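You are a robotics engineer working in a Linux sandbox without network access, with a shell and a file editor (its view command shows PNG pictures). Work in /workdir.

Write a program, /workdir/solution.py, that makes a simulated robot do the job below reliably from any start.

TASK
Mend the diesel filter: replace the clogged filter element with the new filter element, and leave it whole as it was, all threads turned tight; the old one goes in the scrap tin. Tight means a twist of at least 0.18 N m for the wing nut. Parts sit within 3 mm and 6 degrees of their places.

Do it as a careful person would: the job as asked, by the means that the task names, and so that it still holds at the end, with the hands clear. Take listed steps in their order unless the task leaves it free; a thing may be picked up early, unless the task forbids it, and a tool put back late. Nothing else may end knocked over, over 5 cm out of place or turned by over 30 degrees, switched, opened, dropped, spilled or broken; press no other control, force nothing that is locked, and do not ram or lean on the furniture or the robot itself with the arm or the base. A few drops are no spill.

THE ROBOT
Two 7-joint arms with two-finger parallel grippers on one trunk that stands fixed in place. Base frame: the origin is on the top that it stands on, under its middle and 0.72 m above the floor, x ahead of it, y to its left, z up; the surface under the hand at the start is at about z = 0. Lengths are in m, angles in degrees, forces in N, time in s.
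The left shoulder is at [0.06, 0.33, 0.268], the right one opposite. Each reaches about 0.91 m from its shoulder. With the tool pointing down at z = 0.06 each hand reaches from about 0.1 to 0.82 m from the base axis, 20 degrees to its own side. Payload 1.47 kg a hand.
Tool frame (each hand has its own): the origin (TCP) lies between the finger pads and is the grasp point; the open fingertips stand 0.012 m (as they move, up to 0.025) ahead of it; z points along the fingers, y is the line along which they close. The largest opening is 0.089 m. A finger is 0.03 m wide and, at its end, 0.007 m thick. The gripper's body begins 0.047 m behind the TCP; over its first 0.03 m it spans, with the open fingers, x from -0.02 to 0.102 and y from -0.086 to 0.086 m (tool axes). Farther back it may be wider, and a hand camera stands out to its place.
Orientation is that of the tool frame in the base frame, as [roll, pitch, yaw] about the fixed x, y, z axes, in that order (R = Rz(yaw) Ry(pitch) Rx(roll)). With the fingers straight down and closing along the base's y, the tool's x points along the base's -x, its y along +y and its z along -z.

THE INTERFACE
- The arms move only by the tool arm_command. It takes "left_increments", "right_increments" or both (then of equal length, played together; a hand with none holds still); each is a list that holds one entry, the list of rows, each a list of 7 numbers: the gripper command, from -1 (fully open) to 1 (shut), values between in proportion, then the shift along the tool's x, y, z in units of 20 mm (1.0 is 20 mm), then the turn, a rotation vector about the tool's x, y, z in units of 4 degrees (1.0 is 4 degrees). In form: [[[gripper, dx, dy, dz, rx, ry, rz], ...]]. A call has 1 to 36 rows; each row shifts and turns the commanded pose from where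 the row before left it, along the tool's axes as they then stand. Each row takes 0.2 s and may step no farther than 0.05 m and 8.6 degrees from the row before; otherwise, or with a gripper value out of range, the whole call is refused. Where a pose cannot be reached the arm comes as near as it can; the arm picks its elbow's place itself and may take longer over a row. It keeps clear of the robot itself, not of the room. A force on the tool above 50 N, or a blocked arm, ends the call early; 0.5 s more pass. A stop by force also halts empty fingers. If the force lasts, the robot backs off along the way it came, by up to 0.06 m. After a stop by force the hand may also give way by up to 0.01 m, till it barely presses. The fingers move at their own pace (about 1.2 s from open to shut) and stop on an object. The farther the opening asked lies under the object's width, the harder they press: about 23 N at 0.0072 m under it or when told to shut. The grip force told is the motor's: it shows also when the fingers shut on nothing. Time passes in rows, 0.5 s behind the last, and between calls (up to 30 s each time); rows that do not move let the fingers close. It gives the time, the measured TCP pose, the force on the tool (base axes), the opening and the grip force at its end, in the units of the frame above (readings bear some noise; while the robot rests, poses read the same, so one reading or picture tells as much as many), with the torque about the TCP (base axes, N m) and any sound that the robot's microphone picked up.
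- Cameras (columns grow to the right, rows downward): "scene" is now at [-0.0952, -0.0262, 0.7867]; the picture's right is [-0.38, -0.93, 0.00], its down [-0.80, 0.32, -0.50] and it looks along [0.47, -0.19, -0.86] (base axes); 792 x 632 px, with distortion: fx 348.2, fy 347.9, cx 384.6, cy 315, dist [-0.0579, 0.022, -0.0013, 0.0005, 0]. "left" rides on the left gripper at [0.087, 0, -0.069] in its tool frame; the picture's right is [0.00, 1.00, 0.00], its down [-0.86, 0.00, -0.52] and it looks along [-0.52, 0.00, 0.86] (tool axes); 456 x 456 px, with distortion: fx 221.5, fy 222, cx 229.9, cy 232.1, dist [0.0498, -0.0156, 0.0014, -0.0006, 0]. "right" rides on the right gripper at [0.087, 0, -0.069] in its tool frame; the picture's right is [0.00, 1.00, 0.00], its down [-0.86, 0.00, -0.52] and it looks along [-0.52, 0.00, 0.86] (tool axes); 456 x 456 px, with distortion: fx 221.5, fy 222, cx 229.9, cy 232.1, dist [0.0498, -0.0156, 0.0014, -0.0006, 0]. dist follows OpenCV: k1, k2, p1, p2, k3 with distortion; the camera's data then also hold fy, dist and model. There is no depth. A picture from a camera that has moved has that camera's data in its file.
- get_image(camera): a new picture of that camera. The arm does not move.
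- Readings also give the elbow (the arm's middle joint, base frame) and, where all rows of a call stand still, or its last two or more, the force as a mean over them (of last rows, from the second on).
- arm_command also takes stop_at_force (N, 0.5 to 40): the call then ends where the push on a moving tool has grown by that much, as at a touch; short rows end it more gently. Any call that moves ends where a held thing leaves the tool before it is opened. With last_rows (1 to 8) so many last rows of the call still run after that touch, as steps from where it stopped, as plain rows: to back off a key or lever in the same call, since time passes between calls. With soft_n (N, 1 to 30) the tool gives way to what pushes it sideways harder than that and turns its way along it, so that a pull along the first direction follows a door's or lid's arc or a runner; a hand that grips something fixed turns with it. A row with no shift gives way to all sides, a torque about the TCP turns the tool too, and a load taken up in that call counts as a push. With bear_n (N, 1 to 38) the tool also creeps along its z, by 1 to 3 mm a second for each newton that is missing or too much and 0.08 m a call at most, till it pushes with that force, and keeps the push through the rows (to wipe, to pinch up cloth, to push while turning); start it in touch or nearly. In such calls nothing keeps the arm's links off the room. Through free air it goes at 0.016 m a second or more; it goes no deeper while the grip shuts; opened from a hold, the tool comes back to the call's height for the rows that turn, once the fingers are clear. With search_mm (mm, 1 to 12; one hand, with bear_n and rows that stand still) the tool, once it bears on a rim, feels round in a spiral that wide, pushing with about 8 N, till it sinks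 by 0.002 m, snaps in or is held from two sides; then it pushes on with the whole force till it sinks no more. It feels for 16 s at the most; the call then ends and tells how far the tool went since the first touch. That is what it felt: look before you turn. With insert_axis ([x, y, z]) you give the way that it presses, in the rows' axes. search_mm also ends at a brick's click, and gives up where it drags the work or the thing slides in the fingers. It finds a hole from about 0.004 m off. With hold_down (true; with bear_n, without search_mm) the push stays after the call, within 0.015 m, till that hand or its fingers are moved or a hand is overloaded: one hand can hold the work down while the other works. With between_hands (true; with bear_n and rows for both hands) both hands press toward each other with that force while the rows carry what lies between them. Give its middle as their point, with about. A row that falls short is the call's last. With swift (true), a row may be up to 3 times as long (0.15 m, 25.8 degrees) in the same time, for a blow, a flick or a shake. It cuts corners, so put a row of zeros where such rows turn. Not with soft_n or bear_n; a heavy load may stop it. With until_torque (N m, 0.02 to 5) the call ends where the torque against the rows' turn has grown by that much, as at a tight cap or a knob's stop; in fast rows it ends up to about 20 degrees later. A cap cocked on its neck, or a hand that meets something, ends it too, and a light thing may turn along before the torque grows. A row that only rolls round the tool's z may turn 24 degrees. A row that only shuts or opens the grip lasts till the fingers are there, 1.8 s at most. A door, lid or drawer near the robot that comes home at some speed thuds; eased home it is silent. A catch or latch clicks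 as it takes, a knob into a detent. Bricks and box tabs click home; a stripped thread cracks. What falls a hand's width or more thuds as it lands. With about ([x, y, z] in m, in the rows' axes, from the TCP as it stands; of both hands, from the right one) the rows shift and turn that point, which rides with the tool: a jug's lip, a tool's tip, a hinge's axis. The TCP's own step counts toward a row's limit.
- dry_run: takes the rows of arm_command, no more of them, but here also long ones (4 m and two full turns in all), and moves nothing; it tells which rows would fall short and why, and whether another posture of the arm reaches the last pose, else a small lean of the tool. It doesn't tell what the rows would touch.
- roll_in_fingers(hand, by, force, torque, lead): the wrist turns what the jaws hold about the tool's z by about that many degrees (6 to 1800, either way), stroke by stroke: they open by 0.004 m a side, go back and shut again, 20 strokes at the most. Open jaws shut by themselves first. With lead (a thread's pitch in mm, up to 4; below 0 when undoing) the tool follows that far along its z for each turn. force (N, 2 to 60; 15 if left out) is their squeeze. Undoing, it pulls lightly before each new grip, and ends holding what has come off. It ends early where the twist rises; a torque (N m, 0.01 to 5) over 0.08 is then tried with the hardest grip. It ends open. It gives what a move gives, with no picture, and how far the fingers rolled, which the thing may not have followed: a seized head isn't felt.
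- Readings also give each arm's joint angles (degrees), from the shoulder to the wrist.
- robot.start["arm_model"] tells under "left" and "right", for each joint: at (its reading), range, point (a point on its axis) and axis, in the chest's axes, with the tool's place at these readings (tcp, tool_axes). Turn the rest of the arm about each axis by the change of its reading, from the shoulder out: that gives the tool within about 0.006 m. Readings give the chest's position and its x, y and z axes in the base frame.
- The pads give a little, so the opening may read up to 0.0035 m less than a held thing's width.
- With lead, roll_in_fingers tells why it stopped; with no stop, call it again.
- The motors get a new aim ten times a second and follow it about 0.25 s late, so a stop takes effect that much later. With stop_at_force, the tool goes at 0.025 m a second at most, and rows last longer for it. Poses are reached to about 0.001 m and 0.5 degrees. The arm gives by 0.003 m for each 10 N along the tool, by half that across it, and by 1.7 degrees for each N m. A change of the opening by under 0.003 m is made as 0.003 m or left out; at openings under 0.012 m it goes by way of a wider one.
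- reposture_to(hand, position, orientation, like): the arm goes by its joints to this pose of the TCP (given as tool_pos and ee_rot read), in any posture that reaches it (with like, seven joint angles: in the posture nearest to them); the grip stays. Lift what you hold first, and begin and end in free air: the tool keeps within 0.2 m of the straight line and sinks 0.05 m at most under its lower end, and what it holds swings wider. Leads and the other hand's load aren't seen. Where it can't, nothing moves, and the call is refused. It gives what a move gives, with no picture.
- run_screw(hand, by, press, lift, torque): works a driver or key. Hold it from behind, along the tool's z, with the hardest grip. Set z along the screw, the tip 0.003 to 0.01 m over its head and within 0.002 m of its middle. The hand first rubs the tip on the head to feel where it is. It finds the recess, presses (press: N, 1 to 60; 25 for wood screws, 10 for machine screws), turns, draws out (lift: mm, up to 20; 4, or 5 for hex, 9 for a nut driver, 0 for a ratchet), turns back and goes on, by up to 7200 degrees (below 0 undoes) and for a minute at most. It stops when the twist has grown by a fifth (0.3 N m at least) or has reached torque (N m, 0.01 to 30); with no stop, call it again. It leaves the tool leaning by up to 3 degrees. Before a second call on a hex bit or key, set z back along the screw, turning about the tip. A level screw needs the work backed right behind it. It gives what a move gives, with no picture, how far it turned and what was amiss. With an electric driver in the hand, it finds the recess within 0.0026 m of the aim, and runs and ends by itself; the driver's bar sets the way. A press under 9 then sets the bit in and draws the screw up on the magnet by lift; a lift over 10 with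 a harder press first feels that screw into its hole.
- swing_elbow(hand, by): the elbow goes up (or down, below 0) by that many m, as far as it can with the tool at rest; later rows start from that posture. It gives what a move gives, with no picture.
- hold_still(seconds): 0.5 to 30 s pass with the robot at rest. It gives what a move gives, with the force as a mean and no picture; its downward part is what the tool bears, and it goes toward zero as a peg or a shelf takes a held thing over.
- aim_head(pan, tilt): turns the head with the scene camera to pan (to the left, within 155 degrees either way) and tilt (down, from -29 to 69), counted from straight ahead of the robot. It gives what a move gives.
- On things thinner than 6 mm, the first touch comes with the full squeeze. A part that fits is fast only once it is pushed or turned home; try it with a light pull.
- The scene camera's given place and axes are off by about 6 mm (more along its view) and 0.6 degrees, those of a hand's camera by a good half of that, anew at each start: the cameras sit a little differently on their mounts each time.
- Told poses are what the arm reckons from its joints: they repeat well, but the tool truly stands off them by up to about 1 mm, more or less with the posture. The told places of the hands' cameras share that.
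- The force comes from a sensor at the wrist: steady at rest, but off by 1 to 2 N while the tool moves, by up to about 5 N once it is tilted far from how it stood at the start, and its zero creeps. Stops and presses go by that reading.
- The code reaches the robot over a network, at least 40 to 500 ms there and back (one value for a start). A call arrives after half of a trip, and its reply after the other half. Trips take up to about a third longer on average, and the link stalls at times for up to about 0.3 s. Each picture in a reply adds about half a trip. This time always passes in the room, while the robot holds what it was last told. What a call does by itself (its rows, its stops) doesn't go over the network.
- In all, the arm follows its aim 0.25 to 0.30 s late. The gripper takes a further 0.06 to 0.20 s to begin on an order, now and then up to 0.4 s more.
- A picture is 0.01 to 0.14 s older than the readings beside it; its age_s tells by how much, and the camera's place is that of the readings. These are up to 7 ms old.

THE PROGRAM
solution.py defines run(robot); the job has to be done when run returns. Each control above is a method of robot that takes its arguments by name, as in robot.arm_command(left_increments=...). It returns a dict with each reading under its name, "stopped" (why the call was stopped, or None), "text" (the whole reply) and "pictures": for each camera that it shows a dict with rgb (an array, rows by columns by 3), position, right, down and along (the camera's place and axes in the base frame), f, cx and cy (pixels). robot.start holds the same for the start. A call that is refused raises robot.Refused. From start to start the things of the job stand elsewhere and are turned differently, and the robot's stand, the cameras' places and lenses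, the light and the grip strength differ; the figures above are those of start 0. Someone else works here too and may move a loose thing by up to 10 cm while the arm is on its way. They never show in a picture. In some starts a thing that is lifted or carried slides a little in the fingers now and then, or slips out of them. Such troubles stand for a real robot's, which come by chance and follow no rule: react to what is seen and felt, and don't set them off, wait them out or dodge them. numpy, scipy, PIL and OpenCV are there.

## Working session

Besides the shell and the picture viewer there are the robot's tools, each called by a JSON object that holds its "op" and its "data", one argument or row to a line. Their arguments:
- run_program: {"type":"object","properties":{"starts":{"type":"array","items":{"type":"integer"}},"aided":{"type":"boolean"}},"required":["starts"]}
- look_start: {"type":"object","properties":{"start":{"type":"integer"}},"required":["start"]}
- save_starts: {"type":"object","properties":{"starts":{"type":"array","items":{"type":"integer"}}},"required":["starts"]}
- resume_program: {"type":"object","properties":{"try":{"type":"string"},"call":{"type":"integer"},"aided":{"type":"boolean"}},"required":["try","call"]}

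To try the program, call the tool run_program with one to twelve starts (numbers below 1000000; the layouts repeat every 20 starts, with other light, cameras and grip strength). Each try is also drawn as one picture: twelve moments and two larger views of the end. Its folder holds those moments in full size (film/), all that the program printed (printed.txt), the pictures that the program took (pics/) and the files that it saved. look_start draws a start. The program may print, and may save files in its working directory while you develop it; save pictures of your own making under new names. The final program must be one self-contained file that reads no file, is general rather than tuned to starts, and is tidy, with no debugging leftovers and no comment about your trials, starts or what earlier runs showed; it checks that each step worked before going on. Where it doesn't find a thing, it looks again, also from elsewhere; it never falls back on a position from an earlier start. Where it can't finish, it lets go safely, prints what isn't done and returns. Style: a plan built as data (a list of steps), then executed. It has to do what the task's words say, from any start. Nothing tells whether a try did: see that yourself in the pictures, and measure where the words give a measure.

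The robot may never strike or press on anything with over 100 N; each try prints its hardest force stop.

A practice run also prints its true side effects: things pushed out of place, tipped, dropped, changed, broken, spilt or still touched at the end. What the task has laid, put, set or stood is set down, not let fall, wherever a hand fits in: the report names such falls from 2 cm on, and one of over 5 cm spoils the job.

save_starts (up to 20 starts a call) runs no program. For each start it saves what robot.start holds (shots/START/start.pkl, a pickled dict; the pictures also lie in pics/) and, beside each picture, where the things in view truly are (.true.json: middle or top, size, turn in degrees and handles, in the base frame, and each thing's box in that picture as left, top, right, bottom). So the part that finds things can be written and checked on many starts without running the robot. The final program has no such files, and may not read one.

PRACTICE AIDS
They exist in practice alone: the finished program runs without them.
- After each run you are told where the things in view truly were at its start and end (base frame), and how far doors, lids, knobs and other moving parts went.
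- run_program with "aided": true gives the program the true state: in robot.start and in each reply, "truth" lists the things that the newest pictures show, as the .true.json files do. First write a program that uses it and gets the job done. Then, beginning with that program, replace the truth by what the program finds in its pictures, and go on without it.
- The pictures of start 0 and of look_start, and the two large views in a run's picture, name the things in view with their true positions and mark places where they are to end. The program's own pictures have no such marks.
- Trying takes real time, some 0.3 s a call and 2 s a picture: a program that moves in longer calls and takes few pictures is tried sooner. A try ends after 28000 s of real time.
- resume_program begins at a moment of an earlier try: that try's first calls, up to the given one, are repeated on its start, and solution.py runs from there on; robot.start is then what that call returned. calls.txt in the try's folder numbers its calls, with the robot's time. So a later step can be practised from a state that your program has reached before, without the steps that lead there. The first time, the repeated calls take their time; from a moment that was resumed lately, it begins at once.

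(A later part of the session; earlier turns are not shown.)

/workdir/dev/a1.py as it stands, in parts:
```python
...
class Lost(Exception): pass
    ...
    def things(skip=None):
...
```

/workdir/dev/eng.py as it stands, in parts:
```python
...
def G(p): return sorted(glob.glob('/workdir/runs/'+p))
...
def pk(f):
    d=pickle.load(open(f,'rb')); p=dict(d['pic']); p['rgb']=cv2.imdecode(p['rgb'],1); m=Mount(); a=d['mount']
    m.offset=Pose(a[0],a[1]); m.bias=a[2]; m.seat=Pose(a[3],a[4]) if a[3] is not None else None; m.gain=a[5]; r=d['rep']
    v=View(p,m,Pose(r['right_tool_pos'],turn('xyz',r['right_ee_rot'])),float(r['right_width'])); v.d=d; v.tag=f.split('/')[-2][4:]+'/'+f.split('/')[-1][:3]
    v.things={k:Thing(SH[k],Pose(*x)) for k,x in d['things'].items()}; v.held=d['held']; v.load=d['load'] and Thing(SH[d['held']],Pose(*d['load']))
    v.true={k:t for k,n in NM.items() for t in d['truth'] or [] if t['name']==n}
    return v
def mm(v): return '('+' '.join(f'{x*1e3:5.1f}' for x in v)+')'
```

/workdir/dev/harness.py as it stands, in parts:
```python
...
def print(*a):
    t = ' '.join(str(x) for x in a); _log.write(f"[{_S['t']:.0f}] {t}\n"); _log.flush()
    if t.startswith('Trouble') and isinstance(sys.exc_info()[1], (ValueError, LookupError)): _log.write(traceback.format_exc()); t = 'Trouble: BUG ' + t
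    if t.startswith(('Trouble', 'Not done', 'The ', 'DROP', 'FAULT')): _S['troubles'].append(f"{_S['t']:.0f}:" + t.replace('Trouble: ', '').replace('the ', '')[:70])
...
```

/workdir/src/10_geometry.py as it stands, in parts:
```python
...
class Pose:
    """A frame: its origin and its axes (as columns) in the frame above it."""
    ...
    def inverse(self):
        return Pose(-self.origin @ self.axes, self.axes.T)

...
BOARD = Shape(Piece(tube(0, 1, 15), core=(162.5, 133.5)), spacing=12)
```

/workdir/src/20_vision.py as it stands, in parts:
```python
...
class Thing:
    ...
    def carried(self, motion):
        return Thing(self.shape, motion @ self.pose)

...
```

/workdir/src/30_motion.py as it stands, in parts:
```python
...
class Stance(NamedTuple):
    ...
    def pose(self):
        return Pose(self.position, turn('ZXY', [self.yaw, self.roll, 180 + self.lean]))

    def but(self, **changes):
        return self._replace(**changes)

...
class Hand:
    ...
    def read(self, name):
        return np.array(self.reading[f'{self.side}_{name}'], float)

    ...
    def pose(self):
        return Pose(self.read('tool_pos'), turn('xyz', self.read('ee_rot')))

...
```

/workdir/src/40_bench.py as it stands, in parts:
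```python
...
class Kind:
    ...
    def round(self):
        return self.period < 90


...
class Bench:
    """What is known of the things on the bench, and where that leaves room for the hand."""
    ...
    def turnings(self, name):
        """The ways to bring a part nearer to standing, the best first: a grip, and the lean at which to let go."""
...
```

```bash
cd /workdir && sed -n 331,650p src/50_job.py
```

```text
            raise Trouble(f'something is in the way of the {KINDS[self.held].title}')
        self.let_go(self.load.carried(goal.pose))

    def moves(self, name):
        """Pairs of a grip and a landing on the board that bring the part nearer to standing free, the best first."""
        bench, tried = self.bench, set()
        plain = self.plain_grip(name)
        for grip, lean in chain([(plain, 0)] if plain else [], bench.turnings(name) if not plain else []):
            if (grip.yaw, grip.lean) not in tried and len(tried) < 40 and (plain or not self.has_failed(grip)):
                tried.add((grip.yaw, grip.lean))
                if grip is plain or self.reachable([grip]):
                    load = bench.things[name].carried(grip.pose.inverse())
                    goal = self.reachable(bench.on_board(name, load, grip.but(lean=lean)), grip, load)
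                    if goal:
                        yield grip, goal

    def drag(self, name):
        """Draws a low part out of a tight place with the fingertips on its top; False if there is no way to."""
        hand = self.hand
        for touch, shift in self.bench.drags(name)[:16]:
            if self.reachable([touch.shifted(shift)], touch):
                self.travel(touch.shifted(0.015 * UP))
                self.forget(name, 0.7 * shift)
                self.views = None
                if hand.feel_down(touch.position[2] - 0.005, 0.002, 2.5) < 0.01:
                    hand.move(hand.aim.shifted(-1.5 * MM * UP))
                    hand.move(hand.aim.shifted(shift), 0.004)
                self.go_home()
                return True
        return False

    def clear(self, name):
        """Brings the part to stand upright and free, where it can be taken from above."""
        for _ in range(8):
            self.locate(name)
            if self.bench.stands(name) and self.plain_grip(name):
                return
            grip, goal = next(self.moves(name), (None, None))
            if not grip or len(self.failures) > 2:
                self.failures.clear()
                if self.drag(name):
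                    continue
            if not grip:
                self.forget(name)
                raise Trouble(f'there is no way to get at the {KINDS[name].title}')
            self.grasp(name, grip)
            self.lift(name)
            self.set_down(goal)
            if grip.lean or goal.lean:
                self.go_home()
            if grip.lean or goal.lean or not self.sighted(name, self.hand.look()):
                self.inspect(name, self.bench.things.pop(name).middle)
        raise Trouble(f'the {KINDS[name].title} will not stand')

    def take(self, name):
        """Takes the part upright from above."""
        self.locate(name)
        if not self.bench.threaded(name):
            self.clear(name)
        grip = self.plain_grip(name)
        if not grip:
            raise Trouble(f'the {KINDS[name].title} is out of reach')
        self.grasp(name, grip)
        self.lift(name)

    # -------- the wing nut

    def twist(self, yaw, swing=15, **guard):
        """Turns the nut till the hand is at that yaw, following the thread."""
        aim = self.hand.aim
        return self.hand.move(Stance(aim.position + PITCH * (yaw - aim.yaw) / 360 * UP, yaw, opening=0), swing=swing, **guard)

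    def regrip(self, yaw):
        """Lets go of the wings, swings back to that yaw, and takes them again."""
        wide = self.hand.aim.but(opening=2 * NUT.radius + 0.009)
        self.hand.follow([wide, *wide.toward(wide.but(yaw=yaw), swing=23), wide.but(yaw=yaw, opening=0)])
        if not self.holds():
            self.forget('nut')
            raise Trouble('the jaws did not close on the wings')

    def thread_holds(self):
        """Whether the nut withstands a light pull; if not, it stays lifted off the stud."""
        hand, start = self.hand, self.hand.aim
        for rise in (2.2 * MM, 3.6 * MM, 5 * MM):
            hand.follow([start.shifted(rise * UP)] * 5)
            if self.tare - hand.read('force')[2] > 2.5:
                return hand.move(start)
        return False

    def unscrew(self):
        for _ in range(20):
            self.twist(0)
            if not self.thread_holds():
                self.bench.things['nut'] = upright(NUT, self.bench.stud_top, self.hand.aim.position[2] - KINDS['nut'].hold)
                return
            self.regrip(-180)
        raise Trouble('the wing nut does not come off')

    def start_thread(self):
        """Sets the held nut on the stud and gives it half a turn; True if the thread has caught."""
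        hand, load = self.hand, self.load
        touch = self.bench.stud_top[2] + load.pose.origin[2]
        hand.move(hand.aim.at_height(touch + 0.006), 0.005)
        if not 0.2 * MM < hand.feel_down(touch - 0.005, 0.001, 3) < 0.01:
            return False
        self.check_load()
        self.held = self.load = None
        self.bench.things['nut'] = upright(NUT, self.bench.stud_top, self.bench.stud_top[2] - PITCH / 2)
        self.twist(-180)
        if self.thread_holds():
            hand.set_jaws(0.02)
            return True
        self.held, self.load = 'nut', load
        del self.bench.things['nut']
        return False

    def tighten(self):
        hand = self.hand
        if not self.bench.threaded('nut'):
            self.fit('nut')
        self.grasp('nut', *best_first(self.bench.plain_grips('nut', self.bench.things['nut'])))
        for _ in range(20):
            if not self.twist(-180, until_torque=0.1):
                break
            self.regrip(0)
        torques = [0.0]
        while torques[-1] < TIGHT and len(torques) < 11:
            self.twist(hand.aim.yaw - 2.5)
            hand.rest()
            torques.append(hand.read('torque')[2])
        self.bench.things['nut'] = upright(NUT, self.bench.stud_top, hand.aim.position[2] - KINDS['nut'].hold, hand.aim.yaw)
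        hand.set_jaws(0.03)
        if max(torques) < 0.21:
            raise Trouble('the wing nut is not tight yet')
        if not self.sits('nut'):
            self.clear('nut')
            raise Trouble('the wing nut jammed before it was down')
        print(f'The wing nut is turned tight with {max(torques):.2f} N m.')

    # -------- the elements and the parts over them

    def steady_tin(self):
        """Draws the tin by its wall onto the board if it hangs over the edge, from where it would slide off."""
        hand = self.hand
        self.locate('tin')
        grips, shift = self.bench.tin_grips()
        grip = self.reachable(filterfalse(self.has_failed, grips))
        if grip:
            self.grasp('tin', grip)
            self.forget('tin', shift)
            hand.move(hand.aim.shifted(shift), 0.004, stop_at_force=6)
            hand.set_jaws(grip.opening)
            self.locate('tin')

    def scrap(self, name):
        """Sets the part down in the tin, standing or lying."""
        bench = self.bench
        if 'tin' in bench.things:
            self.inspect('tin', bench.things.pop('tin').middle)
        self.locate('tin')
        self.locate(name)
        lying = abs(bench.things[name].pose.tilt - 90) < 2 * UPRIGHT
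        grip = self.reachable(filterfalse(self.has_failed, bench.pinches(name))) if lying else self.plain_grip(name)
        if bench.in_tin(bench.things[name]) and (not grip or len(self.failures) > 2):
            return
        if grip:
            self.grasp(name, grip)
            self.lift(name)
        else:
            self.take(name)
        stance, tin = self.hand.aim.but(opening=self.width + 0.012), bench.things['tin']
        goal = self.reachable(bench.into_tin(name, self.load, stance), load=self.load)
        if not goal:
            raise Trouble('there is no way into the tin')
        self.confirm('tin', self.look_from(goal.shifted(0.08 * UP)))
        self.set_down(goal.shifted(bench.things['tin'].middle - tin.middle))
        if not (self.inspect(name, bench.things.pop(name).middle) and bench.in_tin(bench.things[name])):
            raise Trouble(f'the {KINDS[name].title} is not in the tin')

    def line_up(self, offset):
        """Brings the load's hole over the stud, by what the picture shows of both."""
        hand, bench, kind = self.hand, self.bench, KINDS[self.held]

        def over_stud():
            down = Stance(np.zeros(3), 0, opening=0)
            hole, foot = (down.pose.outward(self.load.pose.outward(z * UP)) for z in (kind.mouth, 0))
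            return down.but(position=bench.stud_top + 0.015 * UP - at(hole, foot[2]))

        view = self.look_from(over_stud())
        self.confirm('body', view)
        firm, slid = (settle([self.load.carried(view.tool)], kind.materials, [view], bench.others(), slack, 1) for slack in (HELD, SLID))
        sighting = slid if slid.edges > firm.edges + (0.02 if apart(slid.thing, firm.thing) > 3 * MM else 0.12) else firm
        if sighting.edges < 0.25 or sighting.thing.pose.tilt > 6:
            raise Trouble(f'the {kind.title} has shifted in the fingers')
        self.load = sighting.thing.carried(view.tool.inverse())
        hand.move(over_stud().shifted(at(offset, 0)))

    def sits(self, name):
        """Whether a look from above shows the part down on its seat."""
        bench, aim = self.bench, self.hand.aim
        view = self.look_from(Stance(at(bench.stud_top, max(aim.position[2], 0.21)), aim.yaw, opening=0.07))
        self.confirm('body', view)
        expected = Thing(KINDS[name].shape, Pose(bench.seat(name).pose.origin, bench.things[name].pose.axes))
        self.confirm(name, view, SEATED)
        if apart(bench.things[name], expected) > 3 * MM:
            return False
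        bench.things[name] = expected
        return True

    def slide_on(self):
        """Lowers the load over the stud, slowly where it may meet something; True if it came down to its seat."""
        hand, name = self.hand, self.held
        hang = self.load.pose.origin[2]
        entry, seat = self.bench.stud_top[2] - KINDS[name].mouth + hang, self.bench.seat(name).pose.origin[2] + hang
        path = [hand.aim]
        for z, step in ((entry + 0.004, 0.004), (entry - 0.004, 0.001), (seat + 0.004, 0.004), (seat - 0.005, 0.0015)):
            path += path[-1].toward(hand.aim.at_height(z), step)
        hand.follow(path[1:], stop_at_force=2.5)
        if hand.aim.position[2] > seat + 0.005:
            return False
        self.let_go(self.bench.seat(name))
        if not self.sits(name):
            raise Trouble(f'the {KINDS[name].title} does not sit right')
        return True

    def fit(self, name):
        """Puts the part on the stud: down on its seat, or, if it is the nut, with its thread started."""
        self.take(name)
        for offset in FEELING:
            self.line_up(offset)
            if self.start_thread() if name == 'nut' else self.slide_on():
                return
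        raise Trouble(f'the {KINDS[name].title} does not go onto the stud')

    def check(self):
        """Makes sure that the clogged element is still in the tin, and leaves the hand clear."""
        bench = self.bench
        if not (self.inspect('old', bench.things.pop('old', bench.things['tin']).middle) and bench.in_tin(bench.things['old'])):
            self.scrap('old')
        self.go_home()

    # -------- when something has gone wrong

    def regroup(self):
        """Gets the hand up and empty; what it still holds is set down on the board."""
        hand, self.views = self.hand, None
        hand.rest(1.5)
        if self.load and not self.holds():
            self.lost[self.held], self.held, self.load = hand.pose.origin, None, None
        if not self.load and hand.aim.opening == 0:
            hand.set_jaws(min(max(hand.opening, self.width) + 0.012, FULLY_OPEN))
        stance = hand.aim.but(opening=self.width + 0.012)
        if self.bench.board:
            self.go_home()
        if self.load:
            name = self.held
            self.locate('tin')
            goal = self.reachable(self.bench.on_board(name, self.load, stance), load=self.load)
            if not goal:
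                raise Trouble(f'there is no room to set the {KINDS[name].title} down')
            self.set_down(goal)
            self.inspect(name, self.bench.things.pop(name).middle)

    def leave_off(self):
        """Lowers what the hand may still hold till it rests on something, and lets go."""
        with suppress(Trouble, self.robot.Refused):
            if self.load:
                self.hand.feel_down(0, 0.004, 3)
                self.let_go(self.load.carried(self.hand.aim.pose))

    def attempt(self, action, *arguments, tries=10):
        """Does a step, beginning it anew after each trouble; False if it can't be done."""
        troubled = False
        for number in range(tries + 1):
            try:
                if troubled:
                    self.regroup()
                if number < tries:
                    action(self, *arguments)
                return number < tries
            except (Trouble, self.robot.Refused, ValueError, LookupError) as trouble:
                print(f'Trouble: {trouble}')
                troubled = True
        return False


PLAN = [
    ('find the filter', Job.find_filter),
    ('measure where the filter stands', Job.measure),
    ('find the scrap tin', Job.locate, 'tin'),
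    ('find the new element', Job.locate, 'new'),
    ('have the scrap tin stand firm', Job.steady_tin),
    ('note how the bench looks', Job.take_stock),
    ('have the new element stand ready', Job.clear, 'new'),
    ('undo the wing nut and set it aside', Job.clear, 'nut'),
    ('set the copper washer aside', Job.clear, 'washer'),
    ('set the cover aside', Job.clear, 'cover'),
    ('set the pressure plate aside', Job.clear, 'plate'),
    ('put the clogged element in the scrap tin', Job.scrap, 'old'),
    ('fit the new element', Job.fit, 'new'),
    ('fit the pressure plate', Job.fit, 'plate'),
    ('fit the cover', Job.fit, 'cover'),
    ('fit the copper washer', Job.fit, 'washer'),
    ('start the wing nut on its thread', Job.fit, 'nut'),
    ('tighten the wing nut', Job.tighten),
    ('check the work', Job.check),
]


def run(robot):
    job = Job(robot)
    for number, (_, *step) in enumerate(PLAN):
        if not job.attempt(*step):
            job.leave_off()
            print('Not done:', '; '.join(title for title, *_ in PLAN[number:]))
            return
    print('The filter is mended.')
```

```bash
cd /workdir && sed -n 105,166p src/20_vision.py; cat build.sh; cat dev/harness.py; cat lg.sh res.sh; cat dev/sub.py
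```

```text
    def meet(self, pixel, z):
        """Where the ray through the pixel reaches the height z."""
        x, y = cv2.undistortPoints(np.array([[pixel]], float), self.lens, self.distortion).ravel()
        ray = self.camera.axes @ [x, y, 1]
        return self.camera.origin + ray * (z - self.camera.origin[2]) / min(ray[2], -1e-3)

    @cached_property
    def lab(self):
        balanced = np.clip(self.rgb * self.mount.gain / 255, 0, 1).astype(np.float32)
        return cv2.cvtColor(cv2.GaussianBlur(balanced, (0, 0), 0.6), cv2.COLOR_RGB2Lab)

    @cached_property
    def hand(self):
        """1 where the picture shows a finger, 2 where it shows the gripper's body or is at its border."""
        mask, tip, gap = np.zeros(self.size[::-1], np.uint8), fingertip(self.opening), self.opening / 2
        for side in (1, -1):
            for pair in zip(FINGER, FINGER[1:]):
                corners = [(x, side * y, tip - back + 0.5 * MM) for back, thickness in pair
                           for x in (-0.015, 0.015) for y in (gap - 0.5 * MM, gap + thickness + MM)]
                outline = np.rint(self.project(self.tool.outward(np.array(corners)))).astype(np.int32)
                cv2.fillConvexPoly(mask, cv2.convexHull(outline), 1)
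        mask[round(0.84 * self.size[1]):] = mask[:3] = mask[:, :3] = mask[:, -3:] = 2
        return mask

    @cached_property
    def grain(self):
        """For each pixel, how plain an edge runs there (size) and across which direction (half the angle)."""
        dx, dy = (cv2.Scharr(self.lab, -1, *order) / 32 for order in ((1, 0), (0, 1)))
        tensor = np.dstack([np.sum(dx * dx - dy * dy, -1), np.sum(2 * dx * dy, -1)])
        size = length(tensor)
        around = cv2.GaussianBlur(np.sqrt(size), (0, 0), 2.5) ** 2
        tensor *= ((self.hand == 0) / (size + 0.7 * around + 3))[..., None]
        return cv2.GaussianBlur(tensor.astype(np.float32), (0, 0), 0.9).view(np.complex64)[..., 0]

    def likeness(self, material):
        light, colour = self.lab[..., 0], self.lab[..., 1:]
        usual = np.dstack([np.interp(light, LIGHTNESS, channel) for channel in np.transpose(MATERIALS[material])])
        return np.exp(-0.5 * (length(colour - usual) / (4 + 0.14 * length(usual))) ** 2)

    def tint(self, materials):
        """For each pixel, from -1 to 1, how much more it looks like one of the materials than like the bench."""
        if materials not in self.tints:
            own, bench = (np.max([self.likeness(m) for m in group], 0) for group in (materials, ('wood', 'stone')))
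            dark = np.clip((38 - self.lab[..., 0]) / 16, 0, 1) if 'soot' in materials else 0
            self.tints[materials] = ((own - bench * (1 - dark) - 0.3 * (1 - own)) * (self.hand == 0)).astype(np.float32)
        return self.tints[materials]

    def clear(self, things):
        """1 where the picture shows neither the hand nor one of the things."""
        mask = (self.hand == 0).astype(np.uint8)
        for thing in things:
            for piece in thing.shape.pieces:
                points = thing.points[np.abs(piece.distance(thing.shape.hull)) < MM]
                cv2.fillConvexPoly(mask, cv2.convexHull(np.rint(self.project(points)).astype(np.int32)), 0)
        return cv2.erode(mask, np.ones((5, 5), np.uint8))

    def sample(self, image, pixels):
        column, row = np.moveaxis(np.clip(np.rint(pixels).astype(int), 0, self.size - 1), -1, 0)
        return image[row, column]

    def shows(self, points, things=(), steps=24):
        """Whether each point is in the picture, and not behind the hand or one of the things."""
#!/bin/bash
# usage: build.sh [dev [drops]]
cd /workdir; cat src/[0-9]*.py > solution.py
if [ "$1" = dev ]; then sed "s/^DROPS = 0/DROPS = ${2:-0}/" dev/harness.py >> solution.py; fi
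python3 -m pyflakes solution.py 2>/dev/null; python3 -c "exec(open('/workdir/solution.py').read())" && wc -l solution.py


# ---------------------------------------------------------------- DEV HARNESS
import sys, builtins, pickle, traceback, time as _time
DROPS = 0
_log = None; _T = {}; _S = dict(t=0, n=0, step='', troubles=[], job=None, hist=[])
_NM = dict(nut='wing nut', washer='copper washer', cover='filter cover', plate='pressure plate', old='clogged filter element', new='new filter element', tin='scrap tin', body='filter body')
def print(*a):
    t = ' '.join(str(x) for x in a); _log.write(f"[{_S['t']:.0f}] {t}\n"); _log.flush()
    if t.startswith('Trouble') and isinstance(sys.exc_info()[1], (ValueError, LookupError)): _log.write(traceback.format_exc()); t = 'Trouble: BUG ' + t
    if t.startswith(('Trouble', 'Not done', 'The ', 'DROP', 'FAULT')): _S['troubles'].append(f"{_S['t']:.0f}:" + t.replace('Trouble: ', '').replace('the ', '')[:70])
def _mm(v): return '(' + ' '.join(f'{x * 1e3:.1f}' for x in v) + ')'
def _err(name, thing):
    t = _T.get(_NM[name])
    return f" | true d={_mm(thing.middle - t['centre'])} tilt {t['tilt']}" if t else ''
def _pk(things): return {k: (t.pose.origin, t.pose.axes) for k, t in things.items()}
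class _Robot:
    def __init__(self, r): self.r, self.start, self.Refused = r, r.start, r.Refused
    def __getattr__(self, name):
        def call(**kw):
            _S['calls'] = _S.get('calls', 0) + 1
            rep = getattr(self.r, name)(**kw); _S['t'] = rep.get('time_s', _S['t'])
            for t in rep.get('truth') or []: _T[t['name']] = t
            if 'right_force' in rep: _S['fz'] = _S.get('fz', [])[-5:] + [rep['right_force'][2]]
            if name == 'dry_run':
                if 'fall short' in rep['text']: print('  dry', rep['text'][:140].replace('\n', ' '))
            elif name == 'get_image':
                j = _S['job']; pic = dict(rep['pictures'][kw['camera']]); pic['rgb'] = cv2.imencode('.png', np.asarray(pic['rgb']))[1]
                m = j.hand.mount
                pickle.dump(dict(pic=pic, truth=rep.get('truth'), all=dict(_T), rep={k: v for k, v in j.hand.reading.items() if k not in ('pictures', 'truth')}, things=_pk(j.bench.things), held=j.held,
                                 load=j.load and _pk(dict(l=j.load))['l'], board=j.bench.board and _pk(dict(l=j.bench.board))['l'], mount=(m.offset.origin, m.offset.axes, m.bias, m.seat and m.seat.origin, m.seat and m.seat.axes, m.gain)),
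                            open(f"{_S['n']:03d}_{_S['step']}.pk", 'wb')); _S['n'] += 1
            else:
                x = [l for l in rep['text'].split('\n') if not l.startswith(('left_', 'right_', 'time_s', 'chest', 'head', 'left joints', 'right joints', 'stops so', 'truth'))]
                if x: print('  #%d' % _S['calls'], ' | '.join(x).replace('the force on the tool changed by as much as was asked', 'TOUCH').split('; the commanded')[0][:170], rep['right_tool_pos'], rep['right_force'], 'w', rep['right_width'])
            return rep
        return call
_judged = []
_settle = settle
def settle(*a, **k):
    s = _settle(*a, **k); _judged.append(s); return s
def _wrap(cls, name, after=None, before=None):
    f = getattr(cls, name)
    def g(self, *a, **k):
        if before: before(self, *a, **k)
        r = f(self, *a, **k)
        if after: after(self, r, *a, **k)
        return r
    setattr(cls, name, g)
def _sg(name, s): return f"{name} e={s.edges:.2f} c={s.colour:.2f} x={s.extent:.0f} at {_mm(s.thing.middle)} tilt {s.thing.pose.tilt:.0f}" + _err(name, s.thing)
def _st(s): return f"{_mm(s.position)} y{s.yaw:.0f} l{s.lean:.0f} w{s.opening * 1e3:.0f}"
_wrap(Job, 'sighted', lambda j, r, name, *a: print(f"  sighted p{_S['n'] - 1}", r, _sg(name, _judged[-1])))
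_wrap(Job, 'inspect', lambda j, r, name, place, *a: print(f"  inspect p{_S['n'] - 1}", r, _mm(place), _sg(name, _judged[-1])))
_wrap(Job, 'grasp', lambda j, r, name, g: print('  grasped', name, _st(j.hand.aim), 'w', j.width), lambda j, name, g: print(' grasp', name, _st(g)))
_wrap(Job, 'set_down', None, lambda j, g: print(' set_down', j.held, _st(g)))
_wrap(Job, 'thread_holds', lambda j, r: print('  thread', r, _mm(j.hand.aim.position), 'tare', j.tare, 'pulls', _S['fz'][-4:]))
def _rel(j):
    a, b = _T.get(_NM[j.held]), _T.get(_NM['body'])
    return _mm((np.array(a['centre']) - b['centre'])[:2]) if a and b else ''
_wrap(Job, 'line_up', lambda j, r, off: print(f"  line_up p{_S['n'] - 1}", _mm(off), 'load', _mm(j.load.pose.origin), 'firm/slid e %.2f %.2f' % (_judged[-2].edges, _judged[-1].edges), 'slid-firm', _mm(_judged[-1].thing.middle - _judged[-2].thing.middle), 'tilt %.0f' % _judged[-1].thing.pose.tilt, 'true off stud', _rel(j), 'aim-meas', _mm(j.hand.aim.position - j.hand.pose.origin)))
def _gap(h): return _mm(h.pose.origin - h.aim.position) + ' ' + str(Rotation.from_matrix(h.pose.axes @ h.aim.pose.axes.T).as_rotvec(degrees=True).round(2))
_wrap(Hand, 'reckon', None, lambda h: print('    reckon', _gap(h), _st(h.aim), h.read('joint angles').astype(int)))
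_wrap(Job, 'twist', lambda j, r, yaw, **k: print('    twist', round(yaw), r, _gap(j.hand), j.hand.read('force'), j.hand.read('torque')[2], 'body', _T.get('filter body', {}).get('centre')))
_wrap(Hand, 'feel_down', lambda h, r, *a: print('    felt %.1f' % (r * 1e3), _gap(h), h.read('force')))
_wrap(Job, 'drag', lambda j, r, name: print('  drag', r, _T.get(_NM[name], {}).get('centre')), lambda j, name: print(' DRAG', name))
_wrap(Job, 'slide_on', lambda j, r: print('  slide_on', r))
_wrap(Job, 'find_filter', lambda j, r: print('  filter', [round(s.edges, 2) for s in _judged], _mm(j.bench.stud_top), _err('body', j.bench.things['body'])))
_wrap(Job, 'measure', lambda j, r: print('  measured', _mm(j.bench.stud_top), _err('body', j.bench.things['body']), 'nut', round(heading(j.bench.things['nut'].pose.axes[:, 0])), 'mount', _mm(j.hand.mount.offset.origin), j.hand.mount.gain.round(2)))
_wrap(Job, 'places', lambda j, r, name, *a: print('  places', name, [_mm(p[0][:2]) for p in r], _T.get(_NM[name], {}).get('centre')))
_wrap(Hand, 'reposture', lambda h, r, *a: print('   -> ', h.read('joint angles')), lambda h, g: print('  REPOSTURE', h.read('joint angles'), _st(g)))
def _begin(j, action, *a):
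    _S['job'] = j; _S['step'] = '_'.join([action.__name__.replace('g', 'x') if action.__name__ == 'g' else action.__name__, *a]); print('STEP', _S['step'], 'call', _S.get('calls'), 'cpu %.0f' % _time.process_time())
_wrap(Job, 'attempt', None, _begin)
_travel = Job.travel
def _dropping(j, goal):
    rng = _S['rng']
    if j.load and _S['drops'] > 0 and length((goal.position - j.hand.aim.position)[:2]) > 0.05 and rng.random() < 0.3:
        _S['drops'] -= 1; h = j.hand; a, b, c = j.route(h.aim, goal.but(opening=0), j.load); h.move(a); path = a.toward(b, 0.025); k = int(rng.integers(len(path)))
        print('DROP', j.held, k, len(path)); h.follow(path[:k] + [s.but(opening=min(j.width + 0.03, FULLY_OPEN)) for s in path[k:k + 3]]); h.set_jaws(0); j.check_load()
    _travel(j, goal)
Job.travel = _dropping
_confirm = Job.confirm
def _faulty(j, name, view, *a):
    if DROPS and name == 'tin' and not _S.get('tin') and _S['rng'].random() < 0.25:
        _S['tin'] = 1; print('FAULT tin'); j.bench.things['tin'] = j.bench.things['tin'].nudged([0.05, 0.04, 0, 0, 0, 0])
    _confirm(j, name, view, *a)
Job.confirm = _faulty
_wrap(Job, 'regroup', lambda j, r: print('  regrouped; truth', {k: (_T[n]['centre'], _T[n]['tilt']) for k, n in _NM.items() if n in _T and k not in j.bench.things}))
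_run = run
def run(robot):
    global _log
    _log = open('log.txt', 'w'); cv2.setNumThreads(1)
    _S['rng'] = np.random.default_rng(int(abs(sum(robot.start['right_tool_pos']) * 1e4 + np.asarray(robot.start.get('pictures', {}).get('right', {}).get('rgb', 0)).sum()))); _S['drops'] = DROPS
    for t in robot.start.get('truth') or []: _T[t['name']] = t
    try: _run(_Robot(robot))
    except Exception: print('CRASH', traceback.format_exc()); _S['troubles'].append('CRASH ' + traceback.format_exc()[-200:])
    builtins.print(' | '.join(_S['troubles']), 't=%.0f' % _S['t'])
#!/bin/bash
# lg.sh run from to : log lines between sim times
awk -v a=$2 -v b=$3 '{t=substr($1,2)+0} t>=a && t<=b' /workdir/runs/*$1/log.txt | grep -v "reckon\|${4:-dry \|felt\|twist}" | cut -c1-${W:-200}
#!/bin/bash
# res.sh run pk step count [prep-lambda-body]
cd /workdir; ./build.sh dev; echo "R_RUN, R_PK, R_STEP, R_COUNT = '$1', $2, '$3', $4
def R_PREP(j): ${5:-pass}" >> solution.py; cat dev/resume.py >> solution.py
def sub(path, old, new):
    s=open(path).read(); assert s.count(old)==1, (path, s.count(old), old); open(path,'w').write(s.replace(old,new))
G,V,M,B,J,H=['/workdir/'+p for p in ('src/10_geometry.py','src/20_vision.py','src/30_motion.py','src/40_bench.py','src/50_job.py','dev/harness.py')]
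```

```bash
cd /workdir && ls runs | tail -14; grep -n "grasp \|set_down\|inspect\|Trouble\|DROP" runs/028*188/log.txt | cut -c1-170 | sed -n 1,80p
```

```text
026_start161
027_start166
028_start180
028_start181
028_start183
028_start184
028_start185
028_start186
028_start188
028_start194
028_start195
028_start196
028_start197
028_start199
32:[61]   inspect p13 True (289.1 -83.6 32.5) tin e=0.78 c=0.23 x=2977 at (289.6 -83.4 33.1) tilt 0 | true d=(-0.4 0.6 0.1) tilt 0
47:[87]   inspect p16 True (420.0 -20.0 39.5) new e=0.76 c=0.24 x=1396 at (438.7 -22.3 50.4) tilt 0 | true d=(-0.3 0.7 0.4) tilt 0
52:[87]  grasp nut (349.2 91.4 183.0) y-90 l0 w20
80:[213]  set_down nut (451.4 111.6 53.0) y-135 l0 w20
81:[214] DROP nut 5 17
83:[220] Trouble: the wing nut has slipped out of the hand
94:[239]   inspect p20 False (396.7 101.4 205.7) nut e=0.00 c=0.00 x=0 at (374.1 119.6 9.1) tilt 153 | true d=(-67.9 17.6 -13.9) tilt 99
112:[279]   inspect p27 True (444.0 102.0 18.6) nut e=0.59 c=-0.24 x=685 at (440.8 102.9 23.6) tilt 98 | true d=(-1.2 0.9 0.6) tilt 99
113:[279]  grasp nut (447.3 105.6 43.8) y-157 l0 w38
121:[303]  set_down nut (456.0 116.6 43.9) y-135 l0 w38
128:[313]  grasp nut (453.7 117.9 43.8) y-153 l0 w38
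136:[328]  set_down nut (456.0 116.6 43.9) y-135 l0 w38
143:[338]  grasp nut (453.2 117.3 43.9) y-156 l0 w38
151:[354]  set_down nut (456.0 116.6 43.9) y-135 l0 w38
158:[364]  grasp nut (453.9 117.4 43.9) y-154 l0 w38
166:[379]  set_down nut (456.0 116.6 43.9) y-135 l0 w38
173:[389]  grasp nut (453.0 117.8 43.8) y-156 l0 w38
181:[405]  set_down nut (456.0 116.6 43.9) y-135 l0 w38
188:[415]  grasp nut (455.3 117.9 43.9) y-152 l0 w38
196:[432]  set_down nut (456.0 116.6 43.9) y-135 l0 w38
203:[442]  grasp nut (455.0 117.8 43.9) y-154 l0 w38
211:[458]  set_down nut (456.0 116.6 43.9) y-135 l0 w38
218:[468]  grasp nut (454.9 118.1 43.8) y-152 l0 w38
226:[484]  set_down nut (456.0 116.6 43.9) y-135 l0 w38
233:[494] Trouble: the wing nut will not stand
236:[502]  grasp nut (453.8 117.8 43.9) y-153 l0 w38
244:[516] Trouble: the part has slipped out of the hand
255:[537]   inspect p56 True (453.1 117.9 60.4) nut e=0.69 c=-0.08 x=751 at (449.9 123.7 24.0) tilt 96 | true d=(-1.1 1.7 1.0) tilt 99
256:[537]  grasp nut (451.0 130.5 42.8) y-110 l-20 w58
264:[560]  set_down nut (237.6 89.5 43.2) y-135 l50 w58
286:[594]   inspect p61 True (249.4 99.5 30.3) nut e=0.65 c=-0.33 x=731 at (258.6 91.6 27.5) tilt 1 | true d=(-1.4 -0.4 0.5) tilt 0
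288:[594]  grasp washer (348.7 91.0 165.7) y0 l0 w46
296:[614]  set_down washer (446.4 130.5 40.7) y-135 l0 w46
303:[625]  grasp cover (348.5 91.3 154.5) y0 l0 w40
311:[644]  set_down cover (391.1 -91.3 99.0) y0 l0 w40
318:[653]  grasp plate (348.6 91.2 134.0) y0 l0 w36
326:[669]  set_down plate (245.4 28.7 44.0) y-90 l0 w36
342:[694]   inspect p70 True (289.7 -83.4 32.6) tin e=0.70 c=0.32 x=2970 at (289.9 -83.1 32.5) tilt 0 | true d=(-0.1 0.9 -0.5) tilt 0
343:[694]  grasp old (348.6 90.9 110.0) y0 l0 w68
354:[728]  set_down old (289.3 -83.4 93.0) y-0 l0 w64
368:[746]   inspect p75 True (289.5 -83.4 53.0) old e=0.78 c=0.74 x=1431 at (289.7 -83.3 54.8) tilt 0 | true d=(-0.3 0.7 0.8) tilt 0
370:[746]  grasp new (438.7 -22.3 90.0) y30 l0 w68
390:[786]  grasp plate (245.6 29.3 44.0) y-30 l0 w36
410:[815]  grasp cover (390.8 -90.9 99.0) y0 l0 w40
430:[847]  grasp washer (446.9 129.8 40.7) y-150 l0 w46
450:[879]  grasp nut (258.8 91.6 53.0) y-0 l0 w20
467:[906]  grasp nut (348.7 91.0 190.2) y0 l0 w20
506:[1012]   inspect p99 True (289.7 -83.1 54.8) old e=0.78 c=0.81 x=1423 at (290.2 -83.1 54.5) tilt 0 | true d=(0.2 0.9 0.5) tilt 0
```

```bash
cd /workdir && cat dev/eng.py dev/resume.py dev/insp2.py
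```

```text
import os; os.environ['OMP_NUM_THREADS']=os.environ['OPENBLAS_NUM_THREADS']='1'
import sys,glob,pickle,os,time; sys.path.insert(0,'/workdir/dev')
from data import load,crop,label,sheet,tag
for _f in sorted(glob.glob('/workdir/src/[0-9]*.py')): exec(compile(open(_f).read(),_f,'exec'))
np.set_printoptions(legacy='1.25',suppress=True,linewidth=160)
BA=pickle.load(open('/workdir/dev/ba.pkl','rb'))
SH=dict(nut=NUT,washer=WASHER,cover=COVER,plate=PLATE,old=ELEMENT,new=ELEMENT,body=BODY,tin=TIN,board=BOARD)
def ba_mount(run):
    m=Mount(); x=BA[run]; m.offset=Pose(x[:3],Rotation.from_rotvec(x[3:]).as_matrix()); return m
def view_of(f,mount=None):
    d=load(f); r=d['rep']
    v=View(d['pic'],mount or ba_mount(f.split('/')[-2]),Pose(r['right_tool_pos'],Rotation.from_euler('xyz',r['right_ee_rot'],degrees=True).as_matrix()),float(r['right_width'])); v.d=d; v.tag=tag(f); return v
def true_thing(t,n):
    R=turn('z',t['yaw']); return Thing(SH[n],Pose(np.array(t['centre'])-R@(SH[n].height/2*UP),R))
def overlay(v,things,c=None,half=None,size=450,others=(),text=''):
    c=things[0].middle if c is None else c; half=half or things[0].shape.reach*1.25
    uv=v.project(c); s=v.lens[0,0]*half/v.camera.inward(c)[2]; k=size/2/s; M=np.array([[k,0,size/2-k*uv[0]],[0,k,size/2-k*uv[1]]])
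    im=cv2.warpAffine(v.rgb,M,(size,size),flags=cv2.INTER_CUBIC)[:,:,::-1].copy()
    for t in things:
        st=v.trace(t,[o for o in [*things,*others] if o is not t]); px,n,l=v.draw(t.pose,*st)
        for p in px@M[:,:2].T+M[:,2]: cv2.circle(im,(int(p[0]*8),int(p[1]*8)),8,(0,255,0),-1,cv2.LINE_AA,3)
    return label(label(im,getattr(v,'tag','')),text,26)
def G(p): return sorted(glob.glob('/workdir/runs/'+p))
def cal_mount(run):
    a=pickle.load(open('/workdir/dev/mounts.pkl','rb'))[run]; m=Mount(); m.offset=Pose(a[0],a[1]); m.bias=a[2]; m.seat=Pose(a[3],a[4]); m.gain=a[5] if len(a)>5 else np.ones(3); return m
MAT=dict(nut=('steel',),washer=('copper',),cover=('paint',),plate=('brass',),old=('soot',),new=('paper','steel'),tin=('steel',),body=('steel',))
cv2.setNumThreads(1)
NM=dict(nut='wing nut',washer='copper washer',cover='filter cover',plate='pressure plate',old='clogged filter element',new='new filter element',tin='scrap tin',body='filter body')
def pk(f):
    d=pickle.load(open(f,'rb')); p=dict(d['pic']); p['rgb']=cv2.imdecode(p['rgb'],1); m=Mount(); a=d['mount']
    m.offset=Pose(a[0],a[1]); m.bias=a[2]; m.seat=Pose(a[3],a[4]) if a[3] is not None else None; m.gain=a[5]; r=d['rep']
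    v=View(p,m,Pose(r['right_tool_pos'],turn('xyz',r['right_ee_rot'])),float(r['right_width'])); v.d=d; v.tag=f.split('/')[-2][4:]+'/'+f.split('/')[-1][:3]
    v.things={k:Thing(SH[k],Pose(*x)) for k,x in d['things'].items()}; v.held=d['held']; v.load=d['load'] and Thing(SH[d['held']],Pose(*d['load']))
    v.true={k:t for k,n in NM.items() for t in d['truth'] or [] if t['name']==n}
    return v
def mm(v): return '('+' '.join(f'{x*1e3:5.1f}' for x in v)+')'

# ---- DEV resume: state from a pk file
import glob as _glob
_SH = dict(nut=NUT, washer=WASHER, cover=COVER, plate=PLATE, old=ELEMENT, new=ELEMENT, body=BODY, tin=TIN)
def _view(f, m):
    d = pickle.load(open(f, 'rb')); p = dict(d['pic']); p['rgb'] = cv2.imdecode(p['rgb'], 1); r = d['rep']
    return View(p, m, Pose(r['right_tool_pos'], turn('xyz', r['right_ee_rot'])), float(r['right_width'])), d
_init = Job.__init__
def _restored(j, robot):
    _init(j, robot); m = j.hand.mount
    d = pickle.load(open(_glob.glob(f'/workdir/runs/{R_RUN}/{R_PK:03d}_*.pk')[0], 'rb')); a = d['mount']
    m.offset = Pose(a[0], a[1]); m.bias = a[2]; m.seat = Pose(a[3], a[4]); m.gain = a[5]
    j.bench.things = {k: Thing(_SH[k], Pose(*x)) for k, x in d['things'].items()}; j.bench.board = Thing(BOARD, Pose(*d['board']))
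    V = [_view(_glob.glob(f'/workdir/runs/{R_RUN}/{k:03d}_*.pk')[0], m) for k in (1, 2, 3, 4)]
    j.stock = [v for v, _ in V], {k: Thing(_SH[k], Pose(*x)) for k, x in V[-1][1]['things'].items()}
    aim = j.hand.aim; q7 = j.hand.read('joint angles')[6]; yaw = aim.yaw
    j.hand.aim = aim.but(yaw=yaw + 360 * round((-127 - q7 - yaw) / 360), opening=j.hand.opening)
    _T.update(d['all']); _S['n'] = 200; R_PREP(j)
Job.__init__ = _restored
PLAN[:] = PLAN[[i for i, s in enumerate(PLAN) if R_STEP in s[0]][0]:][:R_COUNT]
exec(open('/workdir/dev/eng.py').read())
import re
from multiprocessing import Pool
jobs=[]
for pat in sys.argv[1:]:
  for lg in G(pat+'/log.txt'):
    seen=set()
    for l in open(lg):
        m=re.search(r'inspect p(\d+) (\w+) \(([-\d. ]+)\) (\w+) e=([\d.]+)',l)
        if m and int(m[1]) not in seen and (not os.environ.get('N') or m[4] in os.environ['N']):
            seen.add(int(m[1])); jobs.append((lg[:-8],int(m[1]),m[4],np.array(m[3].split(),float)/1e3,m[2]))
class FakeHand: pass
def one(j):
    run,n,name,place,was=j; views=[pk(glob.glob(f'{run}/{k:03d}_*.pk')[0]) for k in (n-2,n-1,n)]
    v=views[-1]; job=Job.__new__(Job); b=job.bench=Bench(); b.things=v.things; b.board=Thing(BOARD,Pose(*v.d['board'])); job.load=v.load
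    job.look_round=lambda *a: views
    S=[]; g=globals(); old=g['settle']
    def st(*a,**k): S.append(old(*a,**k)); return S[-1]
    g['settle']=st
    args=()
    if abs(place[2]-.153)<1e-3 and length((place-b.stud_top)[:2])<.002:
        p=b.seat(name).pose.origin[2]+PERCHES; args=(p[p<b.stud_top[2]+.003],.04)
    try: r=job.inspect(name,place,*args)
    finally: g['settle']=old
    s=S[-1]; t=b.things[name] if r else s.thing
    tr=v.d['all'].get(NM[name]); err=t.middle-tr['centre'] if tr else np.ones(3)
    near=tr and np.abs((place-tr['centre'])[:2]).max()<.04
    tag=('OK  ' if length(err)<.004 else 'WRONG') if r else ('MISS' if near else 'none')
    return f"{name:6s} {tag} was {was:5s} e={s.edges:.2f} c={s.colour:5.2f} x={s.extent:4.0f} odd={s.oddness:.1f} d={mm(err)} tilt={t.pose.tilt:.0f}/{tr and tr['tilt']} {run[-12:]}/{n}"
print(len(jobs))
with Pool(2) as p: R=p.map(one,jobs,1)
open('/workdir/dev/insp2.txt','w').write('\n'.join(sorted(R))+'\n')
```

```bash
cd /workdir && sed -n 105,136p runs/028_start188/log.txt | cut -c1-230; sed -n 233,262p runs/028_start188/log.txt | cut -c1-230
cat > dev/t_e.py <<'E'
exec(open('/workdir/dev/eng.py').read())
for n in (28,31,34):
    v=pk(G(f'028_start188/{n:03d}_*.pk')[0]); b=Bench(); b.things=v.things; b.board=Thing(BOARD,Pose(*v.d['board']))
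    if 'nut' not in b.things: continue
    t=b.things['nut']; print(n, mm(t.middle), t.pose.axes.round(2).tolist())
    for g,l in islice(b.turnings('nut'),8):
        load=t.carried(g.pose.inverse()); print('  ',mm(g.position),round(g.yaw),g.lean,l,round(g.opening*1e3), 'after tilt',round(load.carried(g.but(lean=l).pose).pose.tilt))
E
python3 dev/t_e.py
```

```text
[273]     reckon (0.5 0.8 1.5) [-0.   0.1 -0. ] (474.0 32.0 210.8) y-180 l0 w89 [39 16  1 99  0 64 41]
[274]     reckon (0.2 -0.4 -0.7) [-0.18  0.1  -0.1 ] (474.4 32.7 216.5) y-180 l-0 w89 [39 16  1 98  0 65 41]
[275]     reckon (0.4 -0.4 -0.5) [-0.1  0.  -0.1] (384.0 102.0 216.5) y-180 l0 w89 [ 47  14   6 101  -1  64  54]
[276]     reckon (0.1 -0.1 -0.6) [-0.1  0.1  0. ] (384.0 102.0 210.8) y-180 l0 w89 [ 47  14   6 101  -1  64  54]
[277]     reckon (-0.3 -0.1 0.6) [ 0.04 -0.   -0.1 ] (384.0 102.0 216.5) y-180 l-0 w89 [ 47  13   6 101  -1  64  54]
[278]     reckon (0.0 0.0 0.7) [-0.   0.1 -0. ] (474.0 172.0 216.5) y-180 l0 w89 [47 38  5 64 -3 77 52]
[279]     reckon (0.0 0.0 0.3) [-0. -0. -0.] (474.0 172.0 210.8) y-180 l0 w89 [47 38  5 65 -3 76 52]
[279]   inspect p27 True (444.0 102.0 18.6) nut e=0.59 c=-0.24 x=685 at (440.8 102.9 23.6) tilt 98 | true d=(-1.2 0.9 0.6) tilt 99
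[279]  grasp nut (447.3 105.6 43.8) y-157 l0 w38
[292]     reckon (-0.2 0.0 0.3) [ 0.09 -0.09 -0.  ] (474.0 172.0 216.5) y-180 l0 w89 [47 38  5 64 -3 76 52]
[294]     reckon (-0.1 -0.6 -0.5) [ 0.25 -0.33  0.02] (447.3 105.6 216.5) y-157 l0 w38 [40 22  9 90 -3 67 27]
[295]     reckon (0.7 1.2 1.1) [ 0.08 -0.18 -0.08] (447.3 105.6 71.7) y-157 l0 w38 [41 32  8 99 -6 48 29]
[295]   sighted p28 True nut e=0.60 c=0.16 x=365 at (441.3 102.3 23.6) tilt 98 | true d=(-0.7 0.3 0.6) tilt 99
[299]     felt 0.0 (-0.5 0.1 -0.5) [ 0.04 -0.09  0.15] [ 0.2 -0.1 -0.1]
[299]   sighted p29 True nut e=0.60 c=0.15 x=435 at (441.2 102.3 23.6) tilt 98 | true d=(-0.8 0.3 0.6) tilt 99
[301]   grasped nut (447.8 105.0 43.8) y-157 l0 w0 w 0.0203
[303]  set_down nut (456.0 116.6 43.9) y-135 l0 w38
[304]     reckon (-0.5 0.2 -0.5) [ 0.04 -0.09  0.25] (447.8 105.0 196.9) y-157 l0 w0 [40 23  9 91 -4 65 27]
[306]     reckon (0.2 0.0 0.0) [0.07 0.35 0.1 ] (456.0 116.6 196.9) y-135 l0 w0 [38 26 12 86 -6 67  6]
[308]     reckon (-0.3 -0.5 0.3) [-0.07 -0.07 -0.  ] (456.0 116.6 63.9) y-135 l0 w0 [40 35  9 95 -7 49  8]
[310]   #180 stopped in row 10 (right hand): TOUCH [0.4557, 0.1165, 0.0441] [0.3, -0.3, 0.0] w 0.0192
[310]     felt 12.2 (-0.2 0.1 0.0) [-0.1  -0.01  0.  ] [ 0.3 -0.3  0. ]
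[313]   sighted p30 True nut e=0.45 c=-0.02 x=347 at (447.5 114.8 23.6) tilt 98 | true d=(1.5 0.8 0.6) tilt 99
[313]  grasp nut (453.7 117.9 43.8) y-153 l0 w38
[318]     reckon (-0.3 0.4 0.0) [-0.03 -0.08  0.  ] (455.9 116.4 216.5) y-135 l-0 w32 [39 25 11 85 -5 69  6]
[319]     reckon (-0.5 0.1 0.5) [-0.05  0.09  0.11] (453.7 117.9 216.5) y-153 l0 w38 [41 25  8 85 -4 69 23]
[320]     reckon (0.1 0.0 0.1) [-0.05  0.09  0.21] (453.7 117.9 71.8) y-153 l0 w38 [41 34  8 95 -6 50 24]
[320]   sighted p31 True nut e=0.61 c=0.02 x=353 at (445.5 115.1 23.6) tilt 98 | true d=(-0.5 1.1 0.6) tilt 99
[324]     felt -0.0 (-0.2 -0.3 0.0) [-0.03  0.1   0.07] [ 0.1 -0.6  0.1]
[324]   sighted p32 True nut e=0.61 c=0.08 x=434 at (445.2 114.7 23.6) tilt 98 | true d=(-0.8 0.7 0.6) tilt 99
[327]   grasped nut (452.2 116.9 43.8) y-164 l0 w0 w 0.0208
[328]  set_down nut (456.0 116.6 43.9) y-135 l0 w38
[494] Trouble: the wing nut will not stand
[502]     reckon (-0.2 -0.2 0.1) [ 0.2 -0.2  0.2] (349.1 16.4 350.0) y-90 l0 w89 [ 29  -5  19 103   2  82 -41]
[502]   regrouped; truth {}
[502]  grasp nut (453.8 117.8 43.9) y-153 l0 w38
[507]     reckon (0.4 0.3 -1.1) [-0.13  0.04 -0.28] (453.8 117.8 216.5) y-153 l0 w38 [36 26 16 85 -7 69 26]
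[508]     reckon (-0.7 0.0 0.7) [-0.13  0.04 -0.18] (453.8 117.8 71.8) y-153 l0 w38 [ 36  35  14  95 -10  50  28]
[508]   sighted p52 True nut e=0.59 c=0.09 x=353 at (446.0 115.3 23.6) tilt 98 | true d=(-0.0 1.3 0.6) tilt 99
[512]     felt 0.0 (0.4 0.0 0.0) [-0.03  0.1   0.25] [-0.2 -0.3  0. ]
[512]   sighted p53 True nut e=0.62 c=0.09 x=433 at (445.7 114.4 23.6) tilt 98 | true d=(-0.3 0.4 0.6) tilt 99
[514]   grasped nut (452.7 117.2 43.9) y-164 l0 w0 w 0.02
[516]   #323 stopped in row 3 (right hand): the held thing left the tool [0.4531, 0.1179, 0.0603] [-0.1, -1.3, 1.9] w 0.0
[516] Trouble: the part has slipped out of the hand
[527]     reckon (0.2 -0.3 0.0) [ 0.2 -0.2  0.3] (349.1 16.4 350.0) y-90 l0 w89 [ 30  -5  18 103   1  82 -41]
[527]   regrouped; truth {'nut': ([0.451, 0.122, 0.023], 99)}
[530]     reckon (-0.1 0.4 -0.3) [-0.1  0.2 -0.2] (483.1 47.9 216.5) y-180 l0 w89 [31 19 12 93 -4 67 45]
[531]     reckon (0.2 -0.9 -0.4) [-0.1  0.2 -0.1] (483.1 47.9 210.8) y-180 l0 w89 [31 19 12 94 -4 66 44]
[532]     reckon (-0.1 0.3 0.3) [ 0.03  0.05 -0.03] (483.1 47.5 216.5) y-180 l-0 w89 [31 19 12 93 -4 67 44]
[534]     reckon (0.3 -0.1 0.3) [-0.2  0.1 -0.2] (393.1 117.9 216.5) y-180 l0 w89 [39 18 16 96 -5 66 57]
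[534]     reckon (-0.2 0.1 0.4) [-0.1  0.2 -0.1] (393.1 117.9 210.8) y-180 l0 w89 [39 18 16 96 -5 65 57]
[535]     reckon (0.0 0.2 0.2) [ 0.01  0.05 -0.08] (393.1 117.9 216.5) y-180 l-0 w89 [39 18 16 96 -5 66 57]
[537]     reckon (-0.1 0.2 0.2) [-0.1  0.  -0.1] (483.1 187.9 216.5) y-180 l0 w89 [43 45 13 54 -9 81 55]
[537]     reckon (0.4 0.1 0.1) [-0.  -0.2 -0.2] (483.1 187.9 210.8) y-180 l0 w89 [ 43  44  13  55 -10  80  55]
[537]   inspect p56 True (453.1 117.9 60.4) nut e=0.69 c=-0.08 x=751 at (449.9 123.7 24.0) tilt 96 | true d=(-1.1 1.7 1.0) tilt 99
[537]  grasp nut (451.0 130.5 42.8) y-110 l-20 w58
[548]     reckon (-0.1 -0.1 -0.3) [-0.   -0.16 -0.06] (483.2 187.9 220.1) y-180 l0 w89 [43 44 13 54 -9 81 55]
[551]     reckon (0.0 -0.3 0.1) [-0.22 -0.02  0.13] (451.0 130.5 220.1) y-110 l-20 w58 [ 47  57  18  31 -20 112 -14]
[552]     reckon (-0.5 -0.5 -0.8) [0.03 0.09 0.06] (451.0 130.5 72.7) y-110 l-20 w58 [ 41  55  19  60 -20  86  -9]
[552]   sighted p57 True nut e=0.50 c=-0.27 x=458 at (449.8 124.2 24.0) tilt 96 | true d=(-1.2 2.2 1.0) tilt 99
[556]     felt -0.0 (0.2 0.6 -0.7) [0.22 0.02 0.08] [ 0.7 -1.5  1. ]
[556]   sighted p58 True nut e=0.48 c=-0.34 x=528 at (450.0 123.9 23.9) tilt 96 | true d=(-1.0 1.9 0.9) tilt 99
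28 (440.8 102.9  23.6) [[0.89, 0.24, -0.39], [0.41, -0.05, 0.91], [0.2, -0.97, -0.14]]
   (447.3 105.6  43.8) -157 0 0 38 after tilt 98
   (450.6 107.0  43.5) -157 -10 5 38 after tilt 98
   (450.8 107.2  45.0) -157 -10 5 38 after tilt 98
   (451.0 107.5  46.5) -157 -10 5 38 after tilt 98
   (434.3  94.6  51.7) -157 -10 5 46 after tilt 98
   (453.7 108.4  43.8) -157 0 0 38 after tilt 98
   (448.0 100.6  52.1) 23 40 5 46 after tilt 97
   (447.2 105.8  47.9) -157 0 0 38 after tilt 98
31 (447.5 114.8  23.6) [[0.86, 0.24, -0.45], [0.47, -0.03, 0.88], [0.2, -0.97, -0.14]]
   (453.7 117.9  43.8) -153 0 0 38 after tilt 98
   (456.9 119.6  43.5) -153 -10 5 38 after tilt 98
   (457.1 119.8  45.1) -153 -10 5 38 after tilt 98
   (457.3 120.0  46.6) -153 -10 5 38 after tilt 98
   (443.6 107.0  49.3) -153 0 0 46 after tilt 98
   (441.6 106.0  51.8) -153 -10 5 46 after tilt 98
   (443.5 107.1  50.7) -153 0 0 46 after tilt 98
   (459.9 121.1  43.8) -153 0 0 38 after tilt 98
34 (446.7 114.5  23.7) [[0.88, 0.24, -0.4], [0.43, -0.04, 0.9], [0.2, -0.97, -0.14]]
   (453.2 117.3  43.9) -156 0 0 38 after tilt 98
   (456.4 118.8  43.6) -156 -10 5 38 after tilt 98
   (456.6 119.0  45.1) -156 -10 5 38 after tilt 98
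   (456.9 119.2  46.7) -156 -10 5 38 after tilt 98
   (442.4 107.0  49.4) -156 0 0 46 after tilt 98
   (440.3 106.1  51.8) -156 -10 5 46 after tilt 98
   (442.4 107.1  50.8) -156 0 0 46 after tilt 98
   (459.5 120.2  43.9) -156 0 0 38 after tilt 98
```

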